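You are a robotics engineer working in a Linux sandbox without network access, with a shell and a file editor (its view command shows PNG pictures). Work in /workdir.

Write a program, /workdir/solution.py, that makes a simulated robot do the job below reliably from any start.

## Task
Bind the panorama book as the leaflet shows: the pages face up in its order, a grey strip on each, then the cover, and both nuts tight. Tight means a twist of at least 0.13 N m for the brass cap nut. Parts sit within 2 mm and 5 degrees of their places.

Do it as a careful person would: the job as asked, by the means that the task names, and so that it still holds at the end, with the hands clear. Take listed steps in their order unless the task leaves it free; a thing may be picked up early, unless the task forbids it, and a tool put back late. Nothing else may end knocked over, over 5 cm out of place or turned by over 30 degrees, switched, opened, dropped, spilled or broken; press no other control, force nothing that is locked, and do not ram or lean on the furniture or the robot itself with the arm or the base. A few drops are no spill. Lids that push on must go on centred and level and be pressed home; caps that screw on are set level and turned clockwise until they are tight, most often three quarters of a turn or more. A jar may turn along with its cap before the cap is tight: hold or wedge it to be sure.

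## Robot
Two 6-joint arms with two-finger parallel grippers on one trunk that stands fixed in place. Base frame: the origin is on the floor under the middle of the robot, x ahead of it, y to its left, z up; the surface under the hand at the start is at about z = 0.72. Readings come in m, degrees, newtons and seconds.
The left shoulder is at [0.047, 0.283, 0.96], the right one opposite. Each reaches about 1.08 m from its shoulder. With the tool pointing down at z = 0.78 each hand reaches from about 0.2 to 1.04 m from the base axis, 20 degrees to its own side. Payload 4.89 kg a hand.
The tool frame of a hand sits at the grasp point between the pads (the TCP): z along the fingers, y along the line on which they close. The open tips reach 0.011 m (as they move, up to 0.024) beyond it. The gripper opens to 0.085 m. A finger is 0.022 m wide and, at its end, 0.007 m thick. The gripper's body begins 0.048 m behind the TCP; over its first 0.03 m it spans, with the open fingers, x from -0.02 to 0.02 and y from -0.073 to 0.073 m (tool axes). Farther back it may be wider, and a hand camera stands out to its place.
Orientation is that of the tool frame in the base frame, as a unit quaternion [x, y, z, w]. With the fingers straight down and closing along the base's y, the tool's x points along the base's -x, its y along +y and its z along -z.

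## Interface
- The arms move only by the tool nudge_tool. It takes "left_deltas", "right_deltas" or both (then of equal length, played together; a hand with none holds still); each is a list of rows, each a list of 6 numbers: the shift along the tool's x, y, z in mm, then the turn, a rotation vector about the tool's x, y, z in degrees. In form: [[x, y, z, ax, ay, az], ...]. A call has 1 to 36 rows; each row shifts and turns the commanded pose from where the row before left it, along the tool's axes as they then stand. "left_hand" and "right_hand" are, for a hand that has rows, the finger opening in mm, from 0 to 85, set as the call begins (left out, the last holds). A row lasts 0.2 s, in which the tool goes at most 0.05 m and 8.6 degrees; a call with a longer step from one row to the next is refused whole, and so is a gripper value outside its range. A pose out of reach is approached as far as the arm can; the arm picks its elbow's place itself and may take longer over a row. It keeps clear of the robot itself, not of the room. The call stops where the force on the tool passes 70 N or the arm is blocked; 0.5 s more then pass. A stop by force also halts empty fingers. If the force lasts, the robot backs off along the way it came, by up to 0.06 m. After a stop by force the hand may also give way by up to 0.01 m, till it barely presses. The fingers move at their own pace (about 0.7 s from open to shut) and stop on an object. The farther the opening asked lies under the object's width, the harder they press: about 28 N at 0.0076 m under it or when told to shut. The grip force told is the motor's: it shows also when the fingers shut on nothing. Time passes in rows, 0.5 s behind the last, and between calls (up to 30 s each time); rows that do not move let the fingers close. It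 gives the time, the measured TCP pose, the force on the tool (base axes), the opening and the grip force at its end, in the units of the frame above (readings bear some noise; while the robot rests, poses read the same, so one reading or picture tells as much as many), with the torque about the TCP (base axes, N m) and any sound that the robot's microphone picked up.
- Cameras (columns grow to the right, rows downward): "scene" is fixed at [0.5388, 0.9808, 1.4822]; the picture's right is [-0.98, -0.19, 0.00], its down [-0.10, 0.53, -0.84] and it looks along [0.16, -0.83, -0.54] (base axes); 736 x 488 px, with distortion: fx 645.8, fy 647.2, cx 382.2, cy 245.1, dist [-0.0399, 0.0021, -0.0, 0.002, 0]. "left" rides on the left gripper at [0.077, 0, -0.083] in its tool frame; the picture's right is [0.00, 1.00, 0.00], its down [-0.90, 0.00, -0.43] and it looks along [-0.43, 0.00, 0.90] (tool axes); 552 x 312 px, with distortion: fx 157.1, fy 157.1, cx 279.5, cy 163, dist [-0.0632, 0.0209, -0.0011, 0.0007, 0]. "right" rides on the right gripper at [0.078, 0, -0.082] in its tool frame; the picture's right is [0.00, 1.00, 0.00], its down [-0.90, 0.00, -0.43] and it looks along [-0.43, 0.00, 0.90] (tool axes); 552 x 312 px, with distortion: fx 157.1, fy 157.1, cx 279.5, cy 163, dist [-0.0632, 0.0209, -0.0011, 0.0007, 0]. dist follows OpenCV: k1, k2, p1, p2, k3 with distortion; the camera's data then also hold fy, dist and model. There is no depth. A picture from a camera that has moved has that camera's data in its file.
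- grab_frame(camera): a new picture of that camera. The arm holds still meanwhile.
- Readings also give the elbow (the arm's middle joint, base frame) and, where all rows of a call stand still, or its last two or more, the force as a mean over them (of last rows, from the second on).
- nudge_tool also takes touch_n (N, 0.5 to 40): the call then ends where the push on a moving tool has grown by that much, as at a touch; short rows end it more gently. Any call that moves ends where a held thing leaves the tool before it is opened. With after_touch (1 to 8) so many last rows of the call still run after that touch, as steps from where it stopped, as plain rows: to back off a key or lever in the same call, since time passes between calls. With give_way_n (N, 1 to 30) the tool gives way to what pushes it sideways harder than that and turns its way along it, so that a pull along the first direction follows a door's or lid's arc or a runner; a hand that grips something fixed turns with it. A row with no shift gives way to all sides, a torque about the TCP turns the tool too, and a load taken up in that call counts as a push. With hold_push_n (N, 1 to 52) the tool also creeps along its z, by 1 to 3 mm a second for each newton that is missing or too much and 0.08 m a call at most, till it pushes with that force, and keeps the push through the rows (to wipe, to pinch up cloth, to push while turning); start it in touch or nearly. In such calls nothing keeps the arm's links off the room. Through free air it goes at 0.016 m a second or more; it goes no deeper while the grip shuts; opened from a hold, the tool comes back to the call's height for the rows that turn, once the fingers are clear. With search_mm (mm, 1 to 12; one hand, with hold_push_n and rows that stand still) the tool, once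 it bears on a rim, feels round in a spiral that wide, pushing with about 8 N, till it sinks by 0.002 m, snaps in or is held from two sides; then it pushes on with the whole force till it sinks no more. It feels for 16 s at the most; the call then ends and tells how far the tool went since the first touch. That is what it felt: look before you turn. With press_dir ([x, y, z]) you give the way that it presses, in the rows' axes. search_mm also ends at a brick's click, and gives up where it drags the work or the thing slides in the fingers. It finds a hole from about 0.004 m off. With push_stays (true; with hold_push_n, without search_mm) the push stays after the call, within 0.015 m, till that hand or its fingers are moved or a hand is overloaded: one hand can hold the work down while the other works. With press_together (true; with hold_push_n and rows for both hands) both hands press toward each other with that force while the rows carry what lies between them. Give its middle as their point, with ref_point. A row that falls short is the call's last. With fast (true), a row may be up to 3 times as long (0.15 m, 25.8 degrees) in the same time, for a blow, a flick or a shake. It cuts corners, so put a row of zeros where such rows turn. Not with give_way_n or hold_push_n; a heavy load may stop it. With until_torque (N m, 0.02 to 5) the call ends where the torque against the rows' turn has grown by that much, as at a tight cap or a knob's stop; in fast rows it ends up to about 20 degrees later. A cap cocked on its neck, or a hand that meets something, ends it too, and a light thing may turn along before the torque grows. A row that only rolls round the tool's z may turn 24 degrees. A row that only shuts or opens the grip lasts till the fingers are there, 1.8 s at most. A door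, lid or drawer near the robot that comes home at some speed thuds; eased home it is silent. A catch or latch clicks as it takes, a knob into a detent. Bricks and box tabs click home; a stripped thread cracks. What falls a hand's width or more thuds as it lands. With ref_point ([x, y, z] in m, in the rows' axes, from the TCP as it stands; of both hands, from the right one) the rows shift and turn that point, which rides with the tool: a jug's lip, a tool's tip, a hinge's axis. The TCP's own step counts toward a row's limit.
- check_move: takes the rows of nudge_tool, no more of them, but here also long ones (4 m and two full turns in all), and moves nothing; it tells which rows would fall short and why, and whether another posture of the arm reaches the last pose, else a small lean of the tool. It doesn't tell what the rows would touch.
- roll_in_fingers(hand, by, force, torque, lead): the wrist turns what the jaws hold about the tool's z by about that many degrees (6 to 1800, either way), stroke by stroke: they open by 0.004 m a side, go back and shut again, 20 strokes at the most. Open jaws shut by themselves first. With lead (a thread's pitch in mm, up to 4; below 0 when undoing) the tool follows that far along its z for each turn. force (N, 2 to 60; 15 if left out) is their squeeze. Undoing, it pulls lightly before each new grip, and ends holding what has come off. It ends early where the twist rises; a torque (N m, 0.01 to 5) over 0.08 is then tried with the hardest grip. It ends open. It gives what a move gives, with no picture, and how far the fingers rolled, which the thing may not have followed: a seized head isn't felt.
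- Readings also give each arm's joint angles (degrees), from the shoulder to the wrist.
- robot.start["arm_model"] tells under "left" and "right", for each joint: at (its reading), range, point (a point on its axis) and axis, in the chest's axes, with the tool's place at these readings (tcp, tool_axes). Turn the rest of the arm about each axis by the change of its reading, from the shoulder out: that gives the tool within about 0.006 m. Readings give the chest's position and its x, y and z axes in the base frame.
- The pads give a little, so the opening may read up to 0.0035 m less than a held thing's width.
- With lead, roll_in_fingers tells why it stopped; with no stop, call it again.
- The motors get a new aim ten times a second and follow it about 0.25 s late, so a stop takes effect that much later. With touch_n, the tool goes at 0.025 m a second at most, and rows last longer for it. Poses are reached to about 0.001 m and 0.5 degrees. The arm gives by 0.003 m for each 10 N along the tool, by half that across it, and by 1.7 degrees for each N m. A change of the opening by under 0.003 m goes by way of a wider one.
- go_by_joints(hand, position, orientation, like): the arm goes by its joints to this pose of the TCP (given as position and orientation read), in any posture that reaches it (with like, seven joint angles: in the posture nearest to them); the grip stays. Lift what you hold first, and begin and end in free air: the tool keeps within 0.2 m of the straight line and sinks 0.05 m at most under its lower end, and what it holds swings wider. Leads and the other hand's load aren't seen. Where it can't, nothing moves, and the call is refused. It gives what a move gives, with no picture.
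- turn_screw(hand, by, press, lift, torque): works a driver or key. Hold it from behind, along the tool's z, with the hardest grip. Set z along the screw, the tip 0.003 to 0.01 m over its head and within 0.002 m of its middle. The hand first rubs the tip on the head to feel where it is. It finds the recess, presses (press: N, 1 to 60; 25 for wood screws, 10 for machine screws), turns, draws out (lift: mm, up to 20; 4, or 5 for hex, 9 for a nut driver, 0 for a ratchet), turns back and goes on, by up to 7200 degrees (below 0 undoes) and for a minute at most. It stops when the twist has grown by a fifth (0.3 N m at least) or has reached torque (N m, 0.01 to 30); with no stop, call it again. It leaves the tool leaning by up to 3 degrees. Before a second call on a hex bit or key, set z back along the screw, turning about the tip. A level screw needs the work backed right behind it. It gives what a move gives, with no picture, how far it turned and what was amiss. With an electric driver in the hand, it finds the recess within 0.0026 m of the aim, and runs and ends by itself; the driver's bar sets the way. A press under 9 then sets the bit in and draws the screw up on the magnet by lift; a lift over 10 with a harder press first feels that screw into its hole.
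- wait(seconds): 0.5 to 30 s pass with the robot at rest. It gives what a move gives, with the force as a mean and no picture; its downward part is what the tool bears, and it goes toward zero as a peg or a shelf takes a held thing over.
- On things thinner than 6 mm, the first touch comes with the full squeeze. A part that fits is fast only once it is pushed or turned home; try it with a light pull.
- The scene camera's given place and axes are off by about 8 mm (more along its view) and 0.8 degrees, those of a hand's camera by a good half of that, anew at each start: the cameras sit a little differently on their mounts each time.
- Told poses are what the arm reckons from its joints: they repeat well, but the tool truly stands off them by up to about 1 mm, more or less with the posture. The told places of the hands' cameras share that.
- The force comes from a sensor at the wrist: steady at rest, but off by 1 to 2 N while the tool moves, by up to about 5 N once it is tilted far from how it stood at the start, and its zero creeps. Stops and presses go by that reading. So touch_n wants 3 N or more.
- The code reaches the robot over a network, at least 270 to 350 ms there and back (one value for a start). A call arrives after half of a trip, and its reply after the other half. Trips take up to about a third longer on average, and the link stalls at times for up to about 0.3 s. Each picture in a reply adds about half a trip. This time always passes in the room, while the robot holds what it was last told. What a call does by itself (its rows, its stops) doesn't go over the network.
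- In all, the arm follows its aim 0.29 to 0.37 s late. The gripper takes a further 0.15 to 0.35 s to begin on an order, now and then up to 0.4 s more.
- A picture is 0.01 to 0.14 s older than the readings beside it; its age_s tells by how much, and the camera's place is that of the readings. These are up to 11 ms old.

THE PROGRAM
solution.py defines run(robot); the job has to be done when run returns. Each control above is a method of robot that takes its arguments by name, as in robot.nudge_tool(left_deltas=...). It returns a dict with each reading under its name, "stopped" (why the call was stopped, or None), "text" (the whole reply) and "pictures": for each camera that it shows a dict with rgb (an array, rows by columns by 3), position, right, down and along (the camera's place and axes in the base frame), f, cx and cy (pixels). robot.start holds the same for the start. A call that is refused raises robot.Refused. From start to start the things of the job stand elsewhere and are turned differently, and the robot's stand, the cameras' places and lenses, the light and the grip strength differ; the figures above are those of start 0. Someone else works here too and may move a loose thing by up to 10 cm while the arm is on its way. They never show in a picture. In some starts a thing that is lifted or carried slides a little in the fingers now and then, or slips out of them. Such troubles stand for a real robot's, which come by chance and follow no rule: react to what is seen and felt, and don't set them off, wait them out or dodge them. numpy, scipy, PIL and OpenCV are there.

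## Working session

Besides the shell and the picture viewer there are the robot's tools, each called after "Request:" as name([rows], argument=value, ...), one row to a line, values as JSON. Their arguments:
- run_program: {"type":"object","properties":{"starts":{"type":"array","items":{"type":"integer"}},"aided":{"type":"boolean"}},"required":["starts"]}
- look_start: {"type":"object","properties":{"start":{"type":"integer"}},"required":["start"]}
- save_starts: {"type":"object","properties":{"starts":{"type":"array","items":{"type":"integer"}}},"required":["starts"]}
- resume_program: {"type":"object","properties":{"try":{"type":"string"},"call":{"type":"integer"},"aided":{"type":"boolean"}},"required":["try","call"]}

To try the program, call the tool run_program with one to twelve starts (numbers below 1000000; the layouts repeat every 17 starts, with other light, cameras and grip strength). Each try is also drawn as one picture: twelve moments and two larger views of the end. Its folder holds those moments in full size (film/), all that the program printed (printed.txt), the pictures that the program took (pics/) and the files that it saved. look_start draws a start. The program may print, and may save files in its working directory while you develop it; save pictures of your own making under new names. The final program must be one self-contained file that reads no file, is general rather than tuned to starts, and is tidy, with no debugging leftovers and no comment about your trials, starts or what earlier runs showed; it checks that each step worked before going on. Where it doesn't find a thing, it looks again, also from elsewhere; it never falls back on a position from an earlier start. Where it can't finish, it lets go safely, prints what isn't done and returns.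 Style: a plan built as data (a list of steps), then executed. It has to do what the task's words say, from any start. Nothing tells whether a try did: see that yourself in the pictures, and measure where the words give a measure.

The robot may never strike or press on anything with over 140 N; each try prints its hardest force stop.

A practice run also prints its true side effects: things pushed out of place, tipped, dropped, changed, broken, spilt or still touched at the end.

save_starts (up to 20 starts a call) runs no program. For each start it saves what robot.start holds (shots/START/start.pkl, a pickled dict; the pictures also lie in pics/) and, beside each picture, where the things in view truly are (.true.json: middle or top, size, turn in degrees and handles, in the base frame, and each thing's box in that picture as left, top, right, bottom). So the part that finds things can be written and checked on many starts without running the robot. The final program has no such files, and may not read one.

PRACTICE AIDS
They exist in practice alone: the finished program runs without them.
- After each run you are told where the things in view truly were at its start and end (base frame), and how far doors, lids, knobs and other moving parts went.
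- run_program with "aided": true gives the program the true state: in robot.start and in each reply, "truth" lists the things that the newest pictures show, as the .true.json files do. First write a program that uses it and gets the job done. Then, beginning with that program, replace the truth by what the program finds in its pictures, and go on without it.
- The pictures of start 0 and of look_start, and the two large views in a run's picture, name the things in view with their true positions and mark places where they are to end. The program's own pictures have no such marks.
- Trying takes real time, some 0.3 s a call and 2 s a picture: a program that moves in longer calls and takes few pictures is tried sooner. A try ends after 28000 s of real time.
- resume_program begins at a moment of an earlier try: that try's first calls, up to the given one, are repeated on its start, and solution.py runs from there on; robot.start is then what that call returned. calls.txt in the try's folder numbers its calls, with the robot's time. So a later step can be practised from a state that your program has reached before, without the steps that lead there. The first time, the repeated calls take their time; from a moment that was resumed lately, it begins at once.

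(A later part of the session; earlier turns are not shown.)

```bash
cd /workdir; cat src/35_scene.py
```

```text
def measure_anew(guess, views):
    """As measure, but also trying what the guess is easily mistaken for."""
    def likelihood(candidate):
        return candidate.score - 0.002 * slope(candidate.pose) + 0.12 * (candidate.kind == "rest")

    thing = measure(guess, views)
    kind, rivals = thing.kind, []
    if kind in ("cover", "book") or (kind in PAGE_ORDER and thing.score < 0.6):
        rivals.append(Thing(kind, thing.pose @ turn("z", 180)))
    if kind in RESTS:
        rivals += [Thing(other, thing.pose @ pose((0, y, 0))) for other in RESTS for y in (-10, 10) if other != kind]
    if thing.score < 0.75 and thing.shape.play[3]:
        level = levelled(thing.pose, thing.pose[2, 3] + 3)
        rivals += [Thing(kind, level @ turn("x", roll)) for roll in (-78, -50, -22, 22, 50, 78)]
        rivals += [Thing(kind, thing.pose @ pose((x, 0, 0))) for x in ((-30, -15, 0, 15, 30) if kind == "strip" else (0,))]
    return max([thing] + [measure(rival, views) for rival in rivals], key=likelihood)


COMPASS = np.array([turn("z", angle)[:3, 0] for angle in range(0, 360, 15)])
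NUT_RIMS = np.vstack([NUT_RADIUS * COMPASS, NUT_RADIUS * COMPASS + NUT * UP])


def fit_nut(guess, views, play):
    """The nut, moved to where its outline matches the yellow in the pictures best. Its score is their correlation."""
    windows = []
    for view in views:
        pixels = view.project(guess.centre) + lattice(*[range(-22, 23)] * 2)[None]
        yellow = np.clip(view.camera.tone[1] - log_colours(sample(view.rgb, pixels))[..., 1], 0.1, 0.55)
        clear = sample(view.clear, pixels) > 0.99
        if clear.mean() > 0.3:
            windows.append((view, pixels[clear] @ COMPASS[:, :2].T, unit(yellow[clear] - yellow[clear].mean())))

    def misfit(x):
        rims, gaps = apply(guess.pose @ twist(x * play) @ TUMBLES[guess.tumble], NUT_RIMS), [x / 100]
        for view, spans, yellow in windows:
            drawn = np.tanh(((view.project(rims) @ COMPASS[:, :2].T).max(0) - spans).min(1))
            gaps.append(unit(drawn - drawn.mean()) - yellow)
        return np.hstack(gaps)

    fit = least_squares(misfit, np.zeros(6), max_nfev=15)
    return replace(guess, pose=guess.pose @ twist(fit.x * play), score=1 - fit.cost / max(len(windows), 1))


def bore_shade(nut, views):
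    """How much darker than its rim the nut's bore looks in the views that face it; an even 0.3 if none does."""
    place, shades = nut.pose @ TUMBLES[nut.tumble], []
    for view in views:
        if unit(apply(inverse(place), view.pose[:3, 3]))[2] < -0.25:
            bore, rim = np.log(sample(view.rgb[..., 0], view.project(apply(place, [2 * COMPASS, 6 * COMPASS]))) + 4)
            shades.append(np.median(rim) - np.quantile(bore, 0.25))
    return max(shades, default=0.3)


def measure_nut(guess, views, relief):
    """The nut as close views show it: what it lies on, and which way up."""
    place, play = fit_nut(Thing("nut", guess.pose), views, np.array([3, 3, 3, 0, 0, 0])).pose, np.array([3, 3, 3, 0, 0, 0.5])
    gap = relief.room(place, np.zeros((1, 3)), 0)
    if -3 < gap < 6:
        place, play = shifted(place, -UP * gap), play * SLIDING
    upright = fit_nut(Thing("nut", place), views, play)
    lying = max((fit_nut(Thing("nut", place @ turn("z", yaw), tumble=90), views, play) for yaw in (0, 60, 120)), key=lambda nut: nut.score)
    ways = [upright, replace(upright, tumble=180), lying, replace(lying, pose=lying.pose @ turn("z", 180))]
    print("   nut", "gap %.1f" % gap, ["%.3f %.2f" % (nut.score, bore_shade(nut, views)) for nut in ways])  # DEV
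    nut = max(ways, key=lambda nut: nut.score + 0.05 * bore_shade(nut, views))
    return replace(nut, score=rate(nut, views)[1])


class Chart:
    """What the views show, laid out on level planes over the table, one map for each colour."""

    CELL, MARGIN, BORDER = 2.0, 280.0, 115

    def __init__(self, views):
        places = np.array([view.pose[:2, 3] for view in views])
        self.views, self.planes = views, {}
        self.origin = places.min(0) - self.MARGIN
        self.size = np.ceil((np.ptp(places, axis=0) + 2 * self.MARGIN) / self.CELL).astype(int)
        self.cells = self.origin + self.CELL * lattice(*map(range, self.size)).reshape(*self.size, 2)
        self.open = np.ones(self.size, np.uint8)

    def pixels(self, points):
        return ((points[..., :2] - self.origin) / self.CELL)[..., ::-1]

    def plane(self, height):
        if height not in self.planes:
            maps, total = np.zeros((len(LAYER), *self.size), np.float32), np.zeros(self.size, np.float32)
            for view in self.views:
                corner = ((view.pose[:2, 3] - self.MARGIN - self.origin) / self.CELL).astype(int)
                window = tuple(slice(c, c + int(2 * self.MARGIN / self.CELL)) for c in corner)
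                cells = self.cells[window]
                pixels = view.project(np.dstack([cells, np.full(cells.shape[:2], height)])).astype(np.float32)
                slant = np.linalg.norm(cells - view.pose[:2, 3], axis=2) / (view.pose[2, 3] - height)
                weight = (sample(view.clear, pixels) * np.exp(-3 * slant ** 2)).astype(np.float32)
                total[window] += weight
                for layer, colour in zip(maps, np.split(view.layers, len(LAYER))):
                    layer[window] += weight * sample(colour, pixels)
            self.planes[height] = maps / (255 * (total + 1e-3))
        return self.planes[height] * self.open

    def patch(self, thing, margin):
        points = thing.shape.corners
        points = apply(thing.pose, points + margin * np.sign(points - points.mean(0)) * (1, 1, 0))
        return cv2.fillConvexPoly(np.zeros_like(self.open), cv2.convexHull(self.pixels(points).round().astype(np.int32)), 1)

    def close(self, thing):
        """Takes the thing's patch out of the maps."""
        self.open &= 1 - self.patch(thing, 2)

    def table(self):
        """A map of as much of the table as the views show: how far inside its edge each cell lies."""
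        ground = cv2.blur(self.plane(TABLE)[LAYER["ground"]], (3, 3)) > 0.6
        ground = cv2.morphologyEx(ground.astype(np.uint8), cv2.MORPH_OPEN, np.ones((9, 9), np.uint8))
        parts = cv2.findContours(cv2.dilate(ground, np.ones((41, 41), np.uint8)), cv2.RETR_EXTERNAL, cv2.CHAIN_APPROX_NONE)[0]
        ground &= cv2.fillPoly(np.zeros_like(ground), [max(parts, key=cv2.contourArea)], 1)
        top = cv2.fillConvexPoly(np.zeros_like(ground), cv2.convexHull(cv2.findNonZero(ground)), 1)
        return cv2.distanceTransform(top, cv2.DIST_L2, 3) * self.CELL

    def best_guess(self, kind, levels=None):
        """The level pose at which a kind of thing matches the maps best."""
        shape, best = SHAPES[kind], Thing(kind, np.eye(4))
        width = np.ptp(shape.points, axis=0)[:2].min()
        stride = 1 if kind in ("strip", "nut") else 3 if kind in RESTS else 2
        yaws = {"nut": (0,), "leaflet": range(-120, -59, 2)}.get(kind, range(0, 180 if shape.half_turn else 360, 4))
        # A part that leans looks narrower, and the middle of a strip may be hidden.
        variants = [(0.7, 0)] * bool(shape.play[3]) + [(1, 0)] + [(0.4, 0), (1, -45), (1, 45)] * (kind == "strip")
        for level in levels or shape.levels:
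            maps = self.plane(TABLE + min((0, 5, 13, 22, 33, 44, 55, 66), key=lambda z: abs(z - level - np.median(shape.spots[:, 2]))))
            around = cv2.blur(maps[shape.layer[0]], (int(width / self.CELL) + 3,) * 2)[::stride, ::stride]
            seeds = np.argwhere(around > min(0.6 * around.max(), 0.2 if kind == "strip" else 0.4)) * stride
            if around.max() < 0.06:
                continue
            maps = np.pad(maps, ((0, 0), (0, self.BORDER), (0, self.BORDER)))
            steps = np.array([maps.shape[2], 1])
            for yaw, (narrowing, slide) in itertools.product(yaws, variants):
                local = turn("z", yaw) @ pose((slide, 0, 0))
                offsets = (apply(local, shape.spots * (1, narrowing, 1))[:, :2] / self.CELL).round().astype(int)
                spots = offsets @ steps + shape.spot_layer * maps[0].size
                scores = maps.ravel()[(seeds @ steps)[:, None] + spots] @ np.float32(shape.spot_weight)
                if scores.max() > best.score:
                    best = Thing(kind, pose(np.r_[self.cells[tuple(seeds[scores.argmax()])], TABLE + level]) @ local, scores.max())
        return best


def shared(thing, other, solids=slice(None)):
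    """Which spots of a thing's rim lie over or under the other thing, or some of its solids."""
    points = apply(inverse(other.pose) @ thing.pose, thing.shape.spots[thing.shape.inside])[:, :2]
    box = np.reshape(other.shape.solids[solids], (-1, 3, 2))[:, :2]
    return np.all((points > box.min((0, 2))) & (points < box.max((0, 2))), 1)


def overlap(thing, other):
    return shared(thing, other).mean()


def way_out(strip, page):
    """The shortest slide, in its own axes, that takes a strip out of a page without more of it going into the frame."""
    for length, angle in lattice(range(5, 200, 5), range(0, 360, 5)):
        slide = length * turn("z", angle)[:3, 0]
        if not overlap(Thing("strip", strip.pose @ pose(slide)), page):
            way = [shared(Thing("strip", strip.pose @ pose(slide * share)), page, slice(1)) for share in np.linspace(0, 1, 8)]
            if np.mean(np.any(way, 0) & ~way[0]) < 0.04:
                return slide
    raise Trouble("the strip has no way out of the page")


def hides(page, strip, views):
    """Whether the views show the page and not the strip where the two cross."""
    spots, rated = np.flatnonzero(shared(strip, page)), best_views(strip, views)
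    return len(spots) > 2 and bool(rated) and np.quantile(spot_values(strip.shape, strip.pose[None], rated)[1][0, spots], 0.35) < 0.3


def lies_on(upper, lower):
    points = apply(inverse(upper.pose) @ lower.pose, lower.shape.face)
    below = np.all(np.abs(points[:, :2]) < upper.shape.corners[:, :2].max(0) - 0.5, 1)
    return below.sum() > 1 and upper.under != lower.kind and (lower.under == upper.kind or points[below, 2].mean() < 2.8)


def apart(thing, other):
    return np.linalg.norm(thing.centre - other.centre)


# Kinds that are searched for together, how many of them at most, and the match that is enough.
SEARCH = (((*PAGE_ORDER, "cover"), 6, 0.5), (("strip",), 6, 0.25), (("nut",), 3, 0.4), (RESTS, 4, 0.35))
HIDING = {"book": (np.eye(4), (-HALF_LENGTH, HALF_LENGTH, -HALF_WIDTH, HALF_WIDTH, 0, POST + 4)),
          "leaflet": (turn("x", -25), (-225, 225, -5, 10, -5, 310))}


class Scene:
    """The things on the table, as last seen."""

    def __init__(self, views):
        self.things, self.fixed, self.stack = [], {}, []
        self.overview = Chart(views)
        self.table = self.overview.table()
        for kind in ("leaflet", "book"):
            shown = self.masked(views)
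            chart, found = Chart(shown), []
            for _ in range(2):
                guess = chart.best_guess(kind)
                if guess.score > 0.3:
                    found.append(measure_anew(guess, shown))
                    chart.close(guess)
            if any(thing.score > 0.45 for thing in found):
                self.fixed[kind] = max(found, key=lambda thing: thing.score)

    @property
    def level(self):
        """How high the bound parts stand on the back cover."""
        return sum(RISE[thing.kind] for thing in self.stack)

    @property
    def everything(self):
        return self.things + self.stack + list(self.fixed.values())

    def of_kind(self, *kinds):
        return [thing for thing in self.things if thing.kind in kinds]

    def lying_on(self, thing):
        return [other for other in self.of_kind(*RISE) if other is not thing and lies_on(other, thing)]

    def holder(self, thing):
        """The bound page that a thing is wedged in, if there is one."""
        return next((page for page in self.stack if page.kind == thing.under and overlap(thing, page)), None)

    def on_book(self):
        """The loose things that stick in the bound pages or lie on them."""
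        top = Thing("cover", shifted(self.fixed["book"].pose, UP * (self.level - COVER)))
        return [thing for thing in self.things if self.holder(thing)] or self.lying_on(top)

    def inside_table(self, points):
        return sample(self.table, self.overview.pixels(points))

    def possible(self, thing, others):
        """Whether a thing can lie as it seems to: on the table, and not where one of the others is."""
        limit = {"nut": 0.1, "strip": 0.35}.get(thing.kind, 0.6)
        return (np.mean(self.inside_table(apply(thing.pose, thing.shape.sole)[None]) > 0) > 0.3
                and all(overlap(thing, other) < limit for other in others))

    def masked(self, views, subject=None):
        """The views, less what lies off the table, the leaflet and, unless the subject lies on it, the book."""
        masked = []
        for view in views:
            rays = view.camera.rays @ view.pose[:3, :3].T
            ground = view.pose[:3, 3] + rays * (view.pose[2, 3] - TABLE) / np.maximum(-rays[..., 2:], 1e-3)
            hidden = self.inside_table(ground) < 3
            for kind, thing in self.fixed.items():
                if not (kind == "book" and subject and overlap(subject, thing)):
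                    hidden |= view.shows(thing.pose @ HIDING[kind][0], HIDING[kind][1])
            masked.append(view.without(hidden))
        return masked

    def update(self, views):
        """Checks the known things against the views and adds what else they show."""
        whole, views = views, self.masked(views)
        chart, things = Chart(views), []
        for kinds, count, enough in SEARCH:
            sure, doubtful, unseen = [], [], []
            for thing in (thing for thing in self.things if thing.kind in kinds):
                shown, score = rate(thing, views)
                if shown < 0.6:
                    unseen.append(thing)
                elif score > (0.7 * thing.score if thing.kind in RESTS else 0.68):
                    sure.append(thing)
                elif score > 0.6 * enough:
                    doubtful.append(measure(thing, views, 0.5))
            for thing in sure + unseen:
                chart.close(thing)
            known = sure + unseen + [thing for thing in things if thing.kind == "yellow" and "nut" in kinds]
            sure += self.search(chart, kinds, count - len(sure), enough, known, [thing.kind for thing in sure + self.stack])
            for thing in [thing for thing in doubtful if thing.score > 0.8 * enough] + unseen:
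                if all(other.kind != thing.kind for other in sure) if kinds[0] in PAGE_ORDER else self.possible(thing, sure):
                    sure.append(thing)
                    chart.close(thing)
            things += sure
        self.things = things
        for strip in self.of_kind("strip"):
            if rate(strip, views)[0] > 0.6 and not self.holder(strip):
                strip.under = next((page.kind for page in self.of_kind(*PAGE_ORDER, "cover") if hides(page, strip, views)), None)
        self.search_wedged(whole)

    def review(self, thing, views):
        """Takes in close views of a thing and of what lies round it. Returns the thing as it is now, if it is there."""
        if overlap(thing, self.fixed["book"]):
            self.things.remove(thing)
            self.search_book(thing, self.masked(views, thing))
        self.update(views)
        found = min(self.of_kind(thing.kind), key=lambda other: apart(other, thing), default=None)
        if not found or apart(found, thing) > 50:
            return None
        self.things.remove(found)
        shown = self.masked(views, found)
        if found.kind == "nut":
            seen = measure_nut(found, shown, Relief(self.everything))
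        else:
            seen = found if self.holder(found) else self.rested(measure_anew(found, shown), shown)
        if seen.score < 0.2:
            return None
        self.things.append(replace(seen, closeups=views, under=found.under))
        return self.things[-1]

    def rested(self, thing, views):
        """The part, measured again with a known height if it lies flat on a rest."""
        on_rest = any(overlap(thing, rest) > 0.4 for rest in self.of_kind(*RESTS))
        if on_rest and slope(thing.pose) < 3 and not any(overlap(thing, other) for other in self.of_kind(*RISE)):
            for level in (TABLE + BOARD, TABLE + RAIL):
                if abs(thing.pose[2, 3] - level) < 3 and np.ptp(apply(thing.pose, thing.shape.sole)[:, 2]) < 6:
                    return replace(thing, pose=fit_edges(thing.shape, levelled(thing.pose, level), views, thing.shape.play * SLIDING))
        return thing

    def search_book(self, guess, views):
        """Looks for a part that should lie on the book or half on it."""
        known = [thing for thing in self.things + self.stack[-1:] if thing.kind == guess.kind]
        seen = measure_anew(guess, views)
        if seen.score < 0.6:
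            chart = Chart(views)
            for thing in known:
                chart.close(thing)
            guess = chart.best_guess(guess.kind, (BED + self.level, BED + (self.level + POST) / 2, BED + POST))
            if guess.score > 0.15:
                seen = max(seen, measure_anew(guess, views), key=lambda thing: thing.score)
        if seen.score > 0.35 and all(apart(seen, thing) > 6 for thing in known):
            self.things.append(seen)

    def search_wedged(self, views):
        """Looks for a strip that sticks in a bound page, having come along with it."""
        chart, found = Chart(self.masked(views, self.fixed["book"])), []
        for page in (page for page in self.stack if page.kind in PAGE_ORDER):
            chart.open = chart.patch(page, 70) - chart.patch(page, 3)
            for _ in range(3):
                guess = chart.best_guess("strip", (page.pose[2, 3] + 1 - TABLE,))
                if guess.score < 0.12:
                    break
                chart.close(guess)
                strip = measure(guess, chart.views, freedom=SLIDING)
                sticks_out = np.max(np.abs(apply(inverse(page.pose) @ strip.pose, strip.shape.corners))[:, :2] - (X, Y)) > 16
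                if strip.score > 0.2 and sticks_out and hides(page, strip, chart.views):
                    print("   wedged?", page.kind, "%.2f %.2f %.2f" % (guess.score, strip.score, overlap(strip, page)), strip.centre.round())  # DEV
                    found.append(replace(strip, under=page.kind))
        if found:
            strip = max(found, key=lambda strip: strip.score)
            self.things = [thing for thing in self.things if thing.kind != "strip" or overlap(thing, strip) < 0.3] + [strip]

    def search(self, chart, kinds, count, enough, known, settled):
        """Up to `count` more things of these kinds, the best matches first."""
        single = kinds[0] in PAGE_ORDER
        guesses = {kind: chart.best_guess(kind) for kind in kinds if not (single and kind in settled)}
        found = []
        for _ in range(count + 3):
            guess = max(guesses.values(), key=lambda thing: thing.score, default=None)
            if guess is None or guess.score < 0.15 or len(found) >= count:
                break
            thing = measure_anew(guess, chart.views)
            if thing.score > enough and self.possible(thing, known + found):
                found.append(thing)
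                chart.close(thing)
                if single:
                    del guesses[thing.kind]
            elif single:
                del guesses[guess.kind]
                continue
            else:
                chart.close(guess)
            guesses = {kind: chart.best_guess(kind) if overlap(old, guess) > 0.1 or not single else old
                       for kind, old in guesses.items()}
        return found
```

```bash
cd /workdir; cat src/40_arm.py src/45_grasps.py
```

```text
# -------------------------------------------------------------------------------------- arms

WRIST_LIMIT = 168.0


class Arm:
    """One arm with its gripper and camera. `aim` follows the pose that the arm is told."""

    def __init__(self, robot, side):
        self.robot, self.side, self.reading = robot, side, robot.start
        model = robot.start["arm_model"][side]
        joints = (np.array(model["point"]) + robot.start["chest position"]) * 1000
        across = np.array(model["axis"][1])
        links = np.diff(joints[2:5], axis=0)
        self.base = joints[0]
        self.span = np.linalg.norm(links - np.outer(links @ across, across), axis=1).sum()
        self.offset = (joints[5] - joints[0]) @ across
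        self.wrist_link = abs((joints[6] - joints[5]) @ model["axis"][5])
        self.hand_length = np.linalg.norm((np.array(model["tcp"]) - model["point"][6]) * 1000) + self.wrist_link
        self.aim = self.measured()
        self.camera = Camera(robot.start["pictures"][side], self.aim)
        self.load = None

    def measured(self):
        axes = Rotation.from_quat(self.reading[self.side + "_orientation"]).as_matrix()
        return pose(np.array(self.reading[self.side + "_position"]) * 1000, axes)

    @property
    def opening(self):
        return self.reading[self.side + "_gripper_width"] * 1000

    @property
    def force(self):
        return np.array(self.reading[self.side + "_wrist_force"])

    @property
    def torque(self):
        return self.reading[self.side + "_ft_torque"][2]

    @property
    def grip_force(self):
        return self.reading[self.side + "_grip_force"]

    @property
    def holds(self):
        return bool(self.load) and -min(3, 0.7 * self.load.width) < self.opening - self.load.width < 4 and self.grip_force > 5

    def posture(self, tool):
        """Spare reach, turn of the last joint, bearing of the arm and the two wrist centres."""
        along = tool[:3, 2]
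        outer = tool[:3, 3] - self.hand_length * along
        ray = (outer - self.base)[:2]
        bearing = np.arctan2(ray[1], ray[0]) - np.arcsin(self.offset / np.linalg.norm(ray))
        ahead = np.array([np.cos(bearing), np.sin(bearing), 0.0])
        across = np.array([-ahead[1], ahead[0], 0.0])
        link = unit(np.array([-along[2] * across[1], along[2] * across[0],
                              along[0] * across[1] - along[1] * across[0]]))
        inner = outer - self.wrist_link * link
        spare = self.span - np.hypot((inner - self.base) @ ahead, inner[2] - self.base[2])
        roll = np.degrees(np.arctan2(-link @ tool[:3, 1], -link @ tool[:3, 0]))
        return spare, roll, np.degrees(bearing), inner, outer

    def reaches(self, tool, spare=3.0):
        room, roll = self.posture(tool)[:2]
        return room >= spare and abs(roll) <= WRIST_LIMIT

    def outward(self, point):
        return unit(np.r_[(point - self.base)[:2], 0.0])

    def drawn_in(self, tool, spare=3.0):
        """The pose, moved toward the shoulder as far as it takes to be within reach."""
        for _ in range(4):
            lack = spare - self.posture(tool)[0]
            if lack > 0:
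                tool = shifted(tool, -lack * self.outward(tool[:3, 3]))
        return tool

    def between(self, start, end, step, angle):
        """Poses from start to end; the wrist turns the way that its joint allows."""
        ends = []
        for tool in (start, end):
            yaw, lean = yaw_and_lean(tool)
            _, roll, bearing = self.posture(tool)[:3]
            ends.append(np.r_[tool[:3, 3], roll + bearing + wrap(yaw - roll - bearing), lean])
        change = ends[1] - ends[0]
        swing = np.hypot(change[3], np.degrees(np.linalg.norm(change[4:])))
        count = max(1, int(np.ceil(max(np.linalg.norm(change[:3]) / step, swing / angle))))
        states = (ends[0] + change * i / count for i in range(1, count))
        return [self.drawn_in(tool_pose(s[:3], s[3], s[4:]), 1.0) for s in states] + [end]

    def path(self, *targets, step=44.0):
        path = [self.aim]
        for target in targets:
            path += self.between(path[-1], target, step, 7.5)
        return path

    def follow(self, path, opening=None, lag=8.0, **options):
        """Goes along the poses. Returns why the arm stopped short, or None."""
        if opening is not None:
            options[self.side + "_hand"] = float(np.clip(opening, 0, 85))
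        while len(path) > 1:
            part, path = path[:37], path[36:]
            steps = [untwist(inverse(a) @ b) for a, b in zip(part, part[1:])]
            options[self.side + "_deltas"] = [np.r_[s[:3], np.degrees(s[3:])].round(4).tolist() for s in steps]
            self.reading = self.robot.nudge_tool(**options)
            self.aim = part[-1]
            if self.reading["stopped"] or distance(self.measured(), self.aim) > lag:
                self.aim = self.measured()
                return self.reading["stopped"] or "fell short"
        return None

    def move(self, *targets, opening=None, step=44.0):
        path = self.path(*targets, step=step)
        reason = self.follow(path + path[-1:], opening)
        if reason:
            raise Trouble(f"the {self.side} arm stopped: {reason}")

    def feel(self, target, slow=8.0, force=3.5):
        """Goes straight to the target, the last mm slowly. Tells whether it touched something."""
        way = (target - self.aim)[:3, 3]
        near = shifted(target, -unit(way) * min(slow, np.linalg.norm(way)))
        if self.follow(self.path(near, step=4.0) + self.between(near, target, 1.0, 2.0), touch_n=force) is None:
            return False
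        self.aim = shifted(target, unit(way) * (unit(way) @ (self.measured() - target)[:3, 3]))
        return True

    def press(self, opening=None):
        """Keeps a light push along the fingers for a moment, or while they move."""
        self.follow([self.aim] * 4, opening, hold_push_n=4)
        self.aim = self.measured()

    def bear_down(self, force, *targets, **options):
        """Pushes straight down, on the spot or on the way through the targets."""
        down = self.aim[:3, :3].T @ -UP
        self.follow([self.aim] * 2 + self.path(*targets, step=2.5), hold_push_n=force, press_dir=down.tolist(), **options)
        self.aim = self.measured()

    def roll(self, degrees, step, **options):
        """Turns the hand about its own axis. Returns why it stopped short, or None."""
        angles = np.linspace(0, degrees, int(abs(degrees) / step) + 2)
        return self.follow([self.aim @ turn("z", angle) for angle in angles], **options)

    def lift(self, height, step=10.0):
        self.move(self.drawn_in(shifted(self.aim, UP * height)), step=step)

    def grip(self, opening):
        self.move(opening=opening)

    def look(self):
        picture = self.robot.grab_frame(camera=self.side)["pictures"][self.side]
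        view = View(picture, self.camera, self.opening, self.measured()[:3, 3])
        self.aim = self.aim @ twist(0.3 * untwist(inverse(self.aim) @ view.tool))
        return view

# ------------------------------------------------------------------------------------ grasps

def gripper_points(opening, closed=None):
    """Points on the gripper's underside in the tool frame, over all the way that its fingers close."""
    closed = opening if closed is None else closed
    tip, half = tip_reach(closed), opening / 2
    finger = np.vstack([lattice(np.linspace(-11, 11, 5), np.linspace(closed / 2, half + 7.2, 4), [tip]),
                        *(lattice((-11, 0, 11), (half, half + 7 + 0.4 * rise), [tip - rise]) for rise in (4, 8, 12, 17)),
                        lattice((-15, 0, 15), (half + 10, half + 20), (tip - 22, tip - 34)),
                        lattice((-20, 20), (12, 42, 73), [-45])])
    return np.vstack([finger, finger * (1, -1, 1), lattice((60, 97), (-20, 0, 20), (-58, -100))])


SHUT_FINGERS = gripper_points(0)
# Balls that cover a hand with its camera and wrist: x, y and z in the tool frame, and the radius.
HAND = np.array([(0, 0, 10, 15), (0, -25, -25, 22), (0, 25, -25, 22), (0, -45, -60, 28), (0, 45, -60, 28), (78, 0, -83, 32)]
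                + [(0, 0, -z, 48) for z in range(110, 300, 45)], float)


def clearances(tools, other):
    """How far a hand in each of these poses stays from a hand in the other pose."""
    balls = np.array([apply(tool, HAND[:, :3]) for tool in tools])
    gaps = np.linalg.norm(balls[:, :, None] - apply(other, HAND[:, :3]), axis=3)
    return (gaps - HAND[:, 3] - HAND[:, 3:]).min((1, 2))


class Relief:
    """How high the things on the table stand, mm by mm."""

    ORIGIN, SIZE = np.array([400, -800]), np.array([900, 1600])

    def __init__(self, things):
        heights = np.full(self.SIZE, TABLE, np.float32)
        for thing in things:
            normal = thing.pose[:3, 2]
            for box in thing.shape.solids:
                points = apply(thing.pose, corners(box)) - (*self.ORIGIN, 0)
                low, high = (np.clip(bound[:2].round().astype(int), 0, self.SIZE) for bound in (points.min(0), points.max(0) + 1))
                if np.all(high > low):
                    outline = cv2.convexHull(((points[:, :2] - low)[:, ::-1] * 16).astype(np.int32))
                    inside = cv2.fillConvexPoly(np.zeros(high - low, np.uint8), outline, 1, shift=4)
                    cells = lattice(*map(range, low, high)).reshape(*(high - low), 2)
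                    top = np.minimum(points[1, 2] - (cells - points[1, :2]) @ normal[:2] / normal[2], points[:, 2].max())
                    window = heights[low[0]:high[0], low[1]:high[1]]
                    window[:] = np.maximum(window, inside * top)
        self.maps = {0: heights}

    def room(self, places, points, margin):
        """For each pose, how far the lowest of the points stays above all that is within the margin."""
        if margin not in self.maps:
            disc = np.linalg.norm(lattice(*[range(-margin, margin + 1)] * 2), axis=1) < margin + 0.5
            self.maps[margin] = cv2.dilate(self.maps[0], disc.reshape(2 * margin + 1, -1).astype(np.uint8))
        places = np.float32(places)
        x, y, z = (places[..., axis, :3] @ np.float32(points).T + places[..., axis, 3:] for axis in range(3))
        rows, columns = (np.clip(c - first + 0.5, 0, size - 1).astype(int) for c, first, size in zip((x, y), self.ORIGIN, self.SIZE))
        return (z - self.maps[margin][rows, columns]).min(-1)


@dataclass
class Span:
    """Two opposite edges to take a part by: their y, their heights, and how low the tips should go."""
    sides: tuple
    tops: tuple
    level: float
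    cost: float = 0.0


SPANS = {colour: [Span((-Y, Y), (PAGE, HINGE), -1.5), Span((-Y, 10), (PAGE, PAGE), HINGE, 1.0)] for colour in PAGE_ORDER}
SPANS.update(strip=[Span((-8, 8), (STRIP, STRIP), -1.5)], cover=[Span((-Y, Y), (COVER, COVER), -1.5)],
             nut=[Span((-NUT_RADIUS, NUT_RADIUS), (NUT, NUT), 3.0)])
# The gap between a pad and the part on the way down, the margin kept to other things, and the cost.
APPROACHES = ((5.0, 4, 0.0), (3.0, 2, 0.8), (1.5, 1, 2.5), (1.2, 0, 6.0))


@dataclass
class Grasp:
    """A way to take a thing.

    `lands` tells if the tips go down on something, `slack` how far short they may stop, and `hold` is
    the thing's pose in the tool frame.
    """
    thing: Thing
    tool: np.ndarray
    width: float
    opening: float
    lands: bool
    slack: float
    cost: float
    hold: np.ndarray


def grasps(thing, relief):
    """The ways to take a thing by two opposite edges without touching others. A tumbled nut is taken aslant, so that it can be righted."""
    if thing.kind == "nut":
        spins = [0] if thing.tumble == 90 else range(0, 360, 10)
        grid = lattice([0], spins, (0, -6, 6, -12, 12), range(-40, 41, 8), (0, 180) if thing.tumble else [0])
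    else:
        upright = np.degrees(np.arctan2(-thing.pose[2, 1], thing.pose[2, 2]))
        rolls = np.r_[0, -5, 5, -10, 10, np.clip((0.75 * upright, upright), -25, 25)]
        grid = lattice(range(-60, 61, 5), [0], rolls, range(-40, 41, 8), (0, 180))
    offset, spin, roll, pitch, flip = grid.T
    spun = Rotation.from_euler("z", spin, degrees=True)
    axes = (spun * Rotation.from_euler("XYZ", np.c_[roll, pitch, flip], degrees=True)).as_matrix() @ FINGERS_DOWN[:3, :3]
    along = axes[:, :, 2]
    lean = np.degrees(np.arccos(np.clip(-along @ thing.pose[2, :3], -1, 1)))
    corner = np.abs(np.tan(np.radians(pitch))) * (thing.kind != "nut")
    found = []
    for span, (gap, margin, tightness) in itertools.product(SPANS[thing.kind], APPROACHES):
        def point(y, z):
            return spun.apply(np.c_[offset, np.full((len(offset), 2), (y, z))])

        middle = point(np.mean(span.sides), (np.mean(span.tops) + max(span.level, 0)) / 2)

        def depth(y, z):
            return np.sum((point(y, z) - middle) * along, 1)

        if span.level == HINGE:
            wanted = depth(span.sides[1], HINGE) - 11 * corner - (gap + 7.5) * np.sin(np.radians(np.maximum(-roll, 0)))
        else:
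            wanted = np.maximum(*(depth(y, span.level) for y in span.sides)) - 7 * corner
        widths = np.ptp(span.sides) * np.cos(np.radians(roll)) + (min(span.tops) - max(span.level, 0)) * np.abs(np.sin(np.radians(roll)))
        reached, room, tools = wanted.copy(), np.zeros(len(grid)), np.zeros((len(grid), 4, 4))
        for width in np.unique(widths):
            chosen = np.flatnonzero((widths == width) & (lean < 45))
            points = gripper_points(width + 2 * gap, width)
            for _ in range(3):
                reached[chosen] += np.minimum(room[chosen], 0) / np.cos(np.radians(lean[chosen]))
                tools[chosen] = thing.pose @ poses(middle[chosen] + (reached[chosen, None] - tip_reach(width)) * along[chosen], axes[chosen])
                room[chosen] = relief.room(tools[chosen], points, margin)
        bites = np.array([(reached + 7 * corner - depth(y, top)) * -along[:, 2] for y, top in zip(span.sides, span.tops)])
        bite = bites.min(0) / (2.5 if thing.kind == "nut" else 1)
        costs = (span.cost + tightness + (offset / 32) ** 2 + (pitch / 22) ** 2 + (lean / 40) ** 2 + np.minimum((roll / 7) ** 2, 5 + np.abs(roll) / 8)
                 + 0.8 * np.maximum(3.3 - bite, 0) ** 2 + bool(thing.tumble) * (40 - pitch) / 5)
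        for k in np.flatnonzero((lean < 45) & (room > -0.2) & (bite > 1.0) & (bites.max(0) < 32)):
            lands = room[k] < 1 or span.level == HINGE
            found.append(Grasp(thing, tools[k], widths[k], widths[k] + 2 * gap, lands, 2.5 if lands else 4.0, costs[k],
                               inverse(tools[k]) @ thing.pose @ turn("z", spin[k]) @ TUMBLES[thing.tumble]))
    return found


def pinches(thing, relief):
    """The ways to take a part that leans steeply by its two faces, at its upper edge. It lines up with the fingers as they close."""
    steepness = np.degrees(np.arctan2(abs(thing.pose[2, 1]), thing.pose[2, 2]))
    if thing.kind == "nut" or steepness < 24:
        return []
    side, half = np.sign(thing.pose[2, 1]), thing.shape.corners[:, 1].max()
    thickness, depth = SPANS[thing.kind][0].tops[int(side > 0)], min(half + 1, 14)
    grid, found = lattice(range(-50, 51, 10), range(-30, 31, 10), (0, 180)), []
    offset, pitch, flip = grid.T
    edges = thing.pose @ poses(np.c_[offset, np.full((len(grid), 2), (side * half, thickness / 2))])
    axes = Rotation.from_euler("ZXZ", np.c_[pitch, np.full(len(grid), -90 * side), flip], degrees=True).as_matrix()
    fingers = poses(0 * grid, axes) @ pose((0, 0, tip_reach(thickness) - depth)) @ FINGERS_DOWN
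    for lean, (gap, margin, tightness) in itertools.product(range(-20, 51, 10), APPROACHES):
        skew = 90 - steepness - lean
        if not -6 < skew < (70 if thing.kind == "strip" else 32):
            continue
        sway = min(depth * np.tan(np.radians(skew)), 2 * half * np.sin(np.radians(skew)))
        opening = thickness + abs(sway) + gap + 4
        lined_up = edges @ turn("x", side * skew) @ pose((0, 0, (sway + 4 - gap) / 2))
        tools, points, back = lined_up @ fingers, gripper_points(opening, thickness), np.zeros(len(grid))
        for _ in range(3):
            room = relief.room(tools @ poses(-back[:, None] * UP), points, margin)
            back += np.clip(room, -20, 0) / tools[:, 2, 2]
        tools = tools @ poses(-back[:, None] * UP)
        soles = lattice((-8, 0, 8), np.outer((-1, 1), opening / 2 + np.array([1.5, 3.5, 5.5])).ravel(), [tip_reach(thickness)])
        lands = relief.room(tools, soles, 0) < 1.5
        hover = np.where(lands, 0, np.clip(1.5 - room, 0, 1.5))
        bites = depth - back - hover
        costs = (3 + 3 * tightness + (offset / 32) ** 2 + (pitch / 22) ** 2 + (lean / 30) ** 2 + 8 * (depth / np.maximum(bites, 1) - 1)
                 + (skew / (50 if thing.kind == "strip" else 14)) ** 2)
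        for k in np.flatnonzero((room > -0.3) & (bites > 0.3 * depth) & (tools[:, 2, 2] < -0.55)):
            tool = tools[k] @ pose((0, 0, -hover[k]))
            hold = inverse(tool) @ lined_up[k] @ inverse(edges[k]) @ thing.pose
            found.append(Grasp(thing, tool, thickness, opening, lands[k], max(bites[k] - 2, 2.5), costs[k], hold))
    return found


def shut_fingers(yaw, leans):
    """Poses of the shut hand with its lowest point at the origin, for each lean and each quarter turn, and their leans."""
    tools = np.array([tool_pose((0, 0, 0), yaw + quarter, lean[:2]) @ pose((0, 0, -tip_reach(0))) for lean in leans for quarter in range(0, 360, 90)])
    tools[:, 2, 3] -= (tools[:, 2, :3] @ SHUT_FINGERS.T).min(1) + tools[:, 2, 3]
    return tools, np.repeat(np.linalg.norm(leans, axis=1), 4)


def pushes(thing, shift, outward):
    """How shut fingers can slide a part by a shift: costs, poses, stroke, and whether they rub on its top or shove from behind."""
    half, way = thing.shape.corners[:, :2].max(0), unit(shift)
    local, across, leans = (way @ thing.pose[:3, :3])[:2], np.cross(way, UP), np.radians(range(0, 41, 8))
    axis = np.abs(local).argmax()
    if abs(local[axis]) > (0.99, 0.94)[axis]:
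        tools, lean = shut_fingers(heading(thing.pose), [angle * pivot for angle in leans for pivot in (np.cross(outward, UP), way, -way)])
        for gap, aside in lattice((10, 14, 18, 23), (0, -2, 2, -4, 4)):
            spot = apply(thing.pose, -np.sign(local[axis]) * (half[axis] + gap) * np.eye(3)[axis]) + aside * across
            yield gap / 20 + abs(aside) / 4 + lean, shifted(tools, spot), shift + (gap - 8) * way, False
    if abs(thing.pose[2, 0]) < 0.25:
        tools, lean = shut_fingers(heading(thing.pose), np.outer(leans, np.cross(outward, UP)))
        for spot in lattice((0, -20, 20, -40, 40), (0, -4, 4)):
            # A rubbed part lags behind the fingers, so they go farther, as far as they can stay on it.
            lead = min(0.6 * np.linalg.norm(shift), np.min((half + 3 - spot * np.sign(local)) / (np.abs(local) + 1e-6)))
            yield (5 + abs(spot[0]) / 40 - lead / np.linalg.norm(shift) + slope(thing.pose) / 8 + 5 * lean,
                   shifted(tools, apply(thing.pose, np.r_[spot, thing.shape.top])), shift + lead * way, True)


def finger_zone(kind):
    """Points on the ground beside a part that must be free if it is to be taken by its middle."""
    half = SHAPES[kind].corners[:, 1].max()
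    return lattice(range(-15, 16, 5), np.r_[half:half + 16:4, -half:-half - 16:-4], [0])
```

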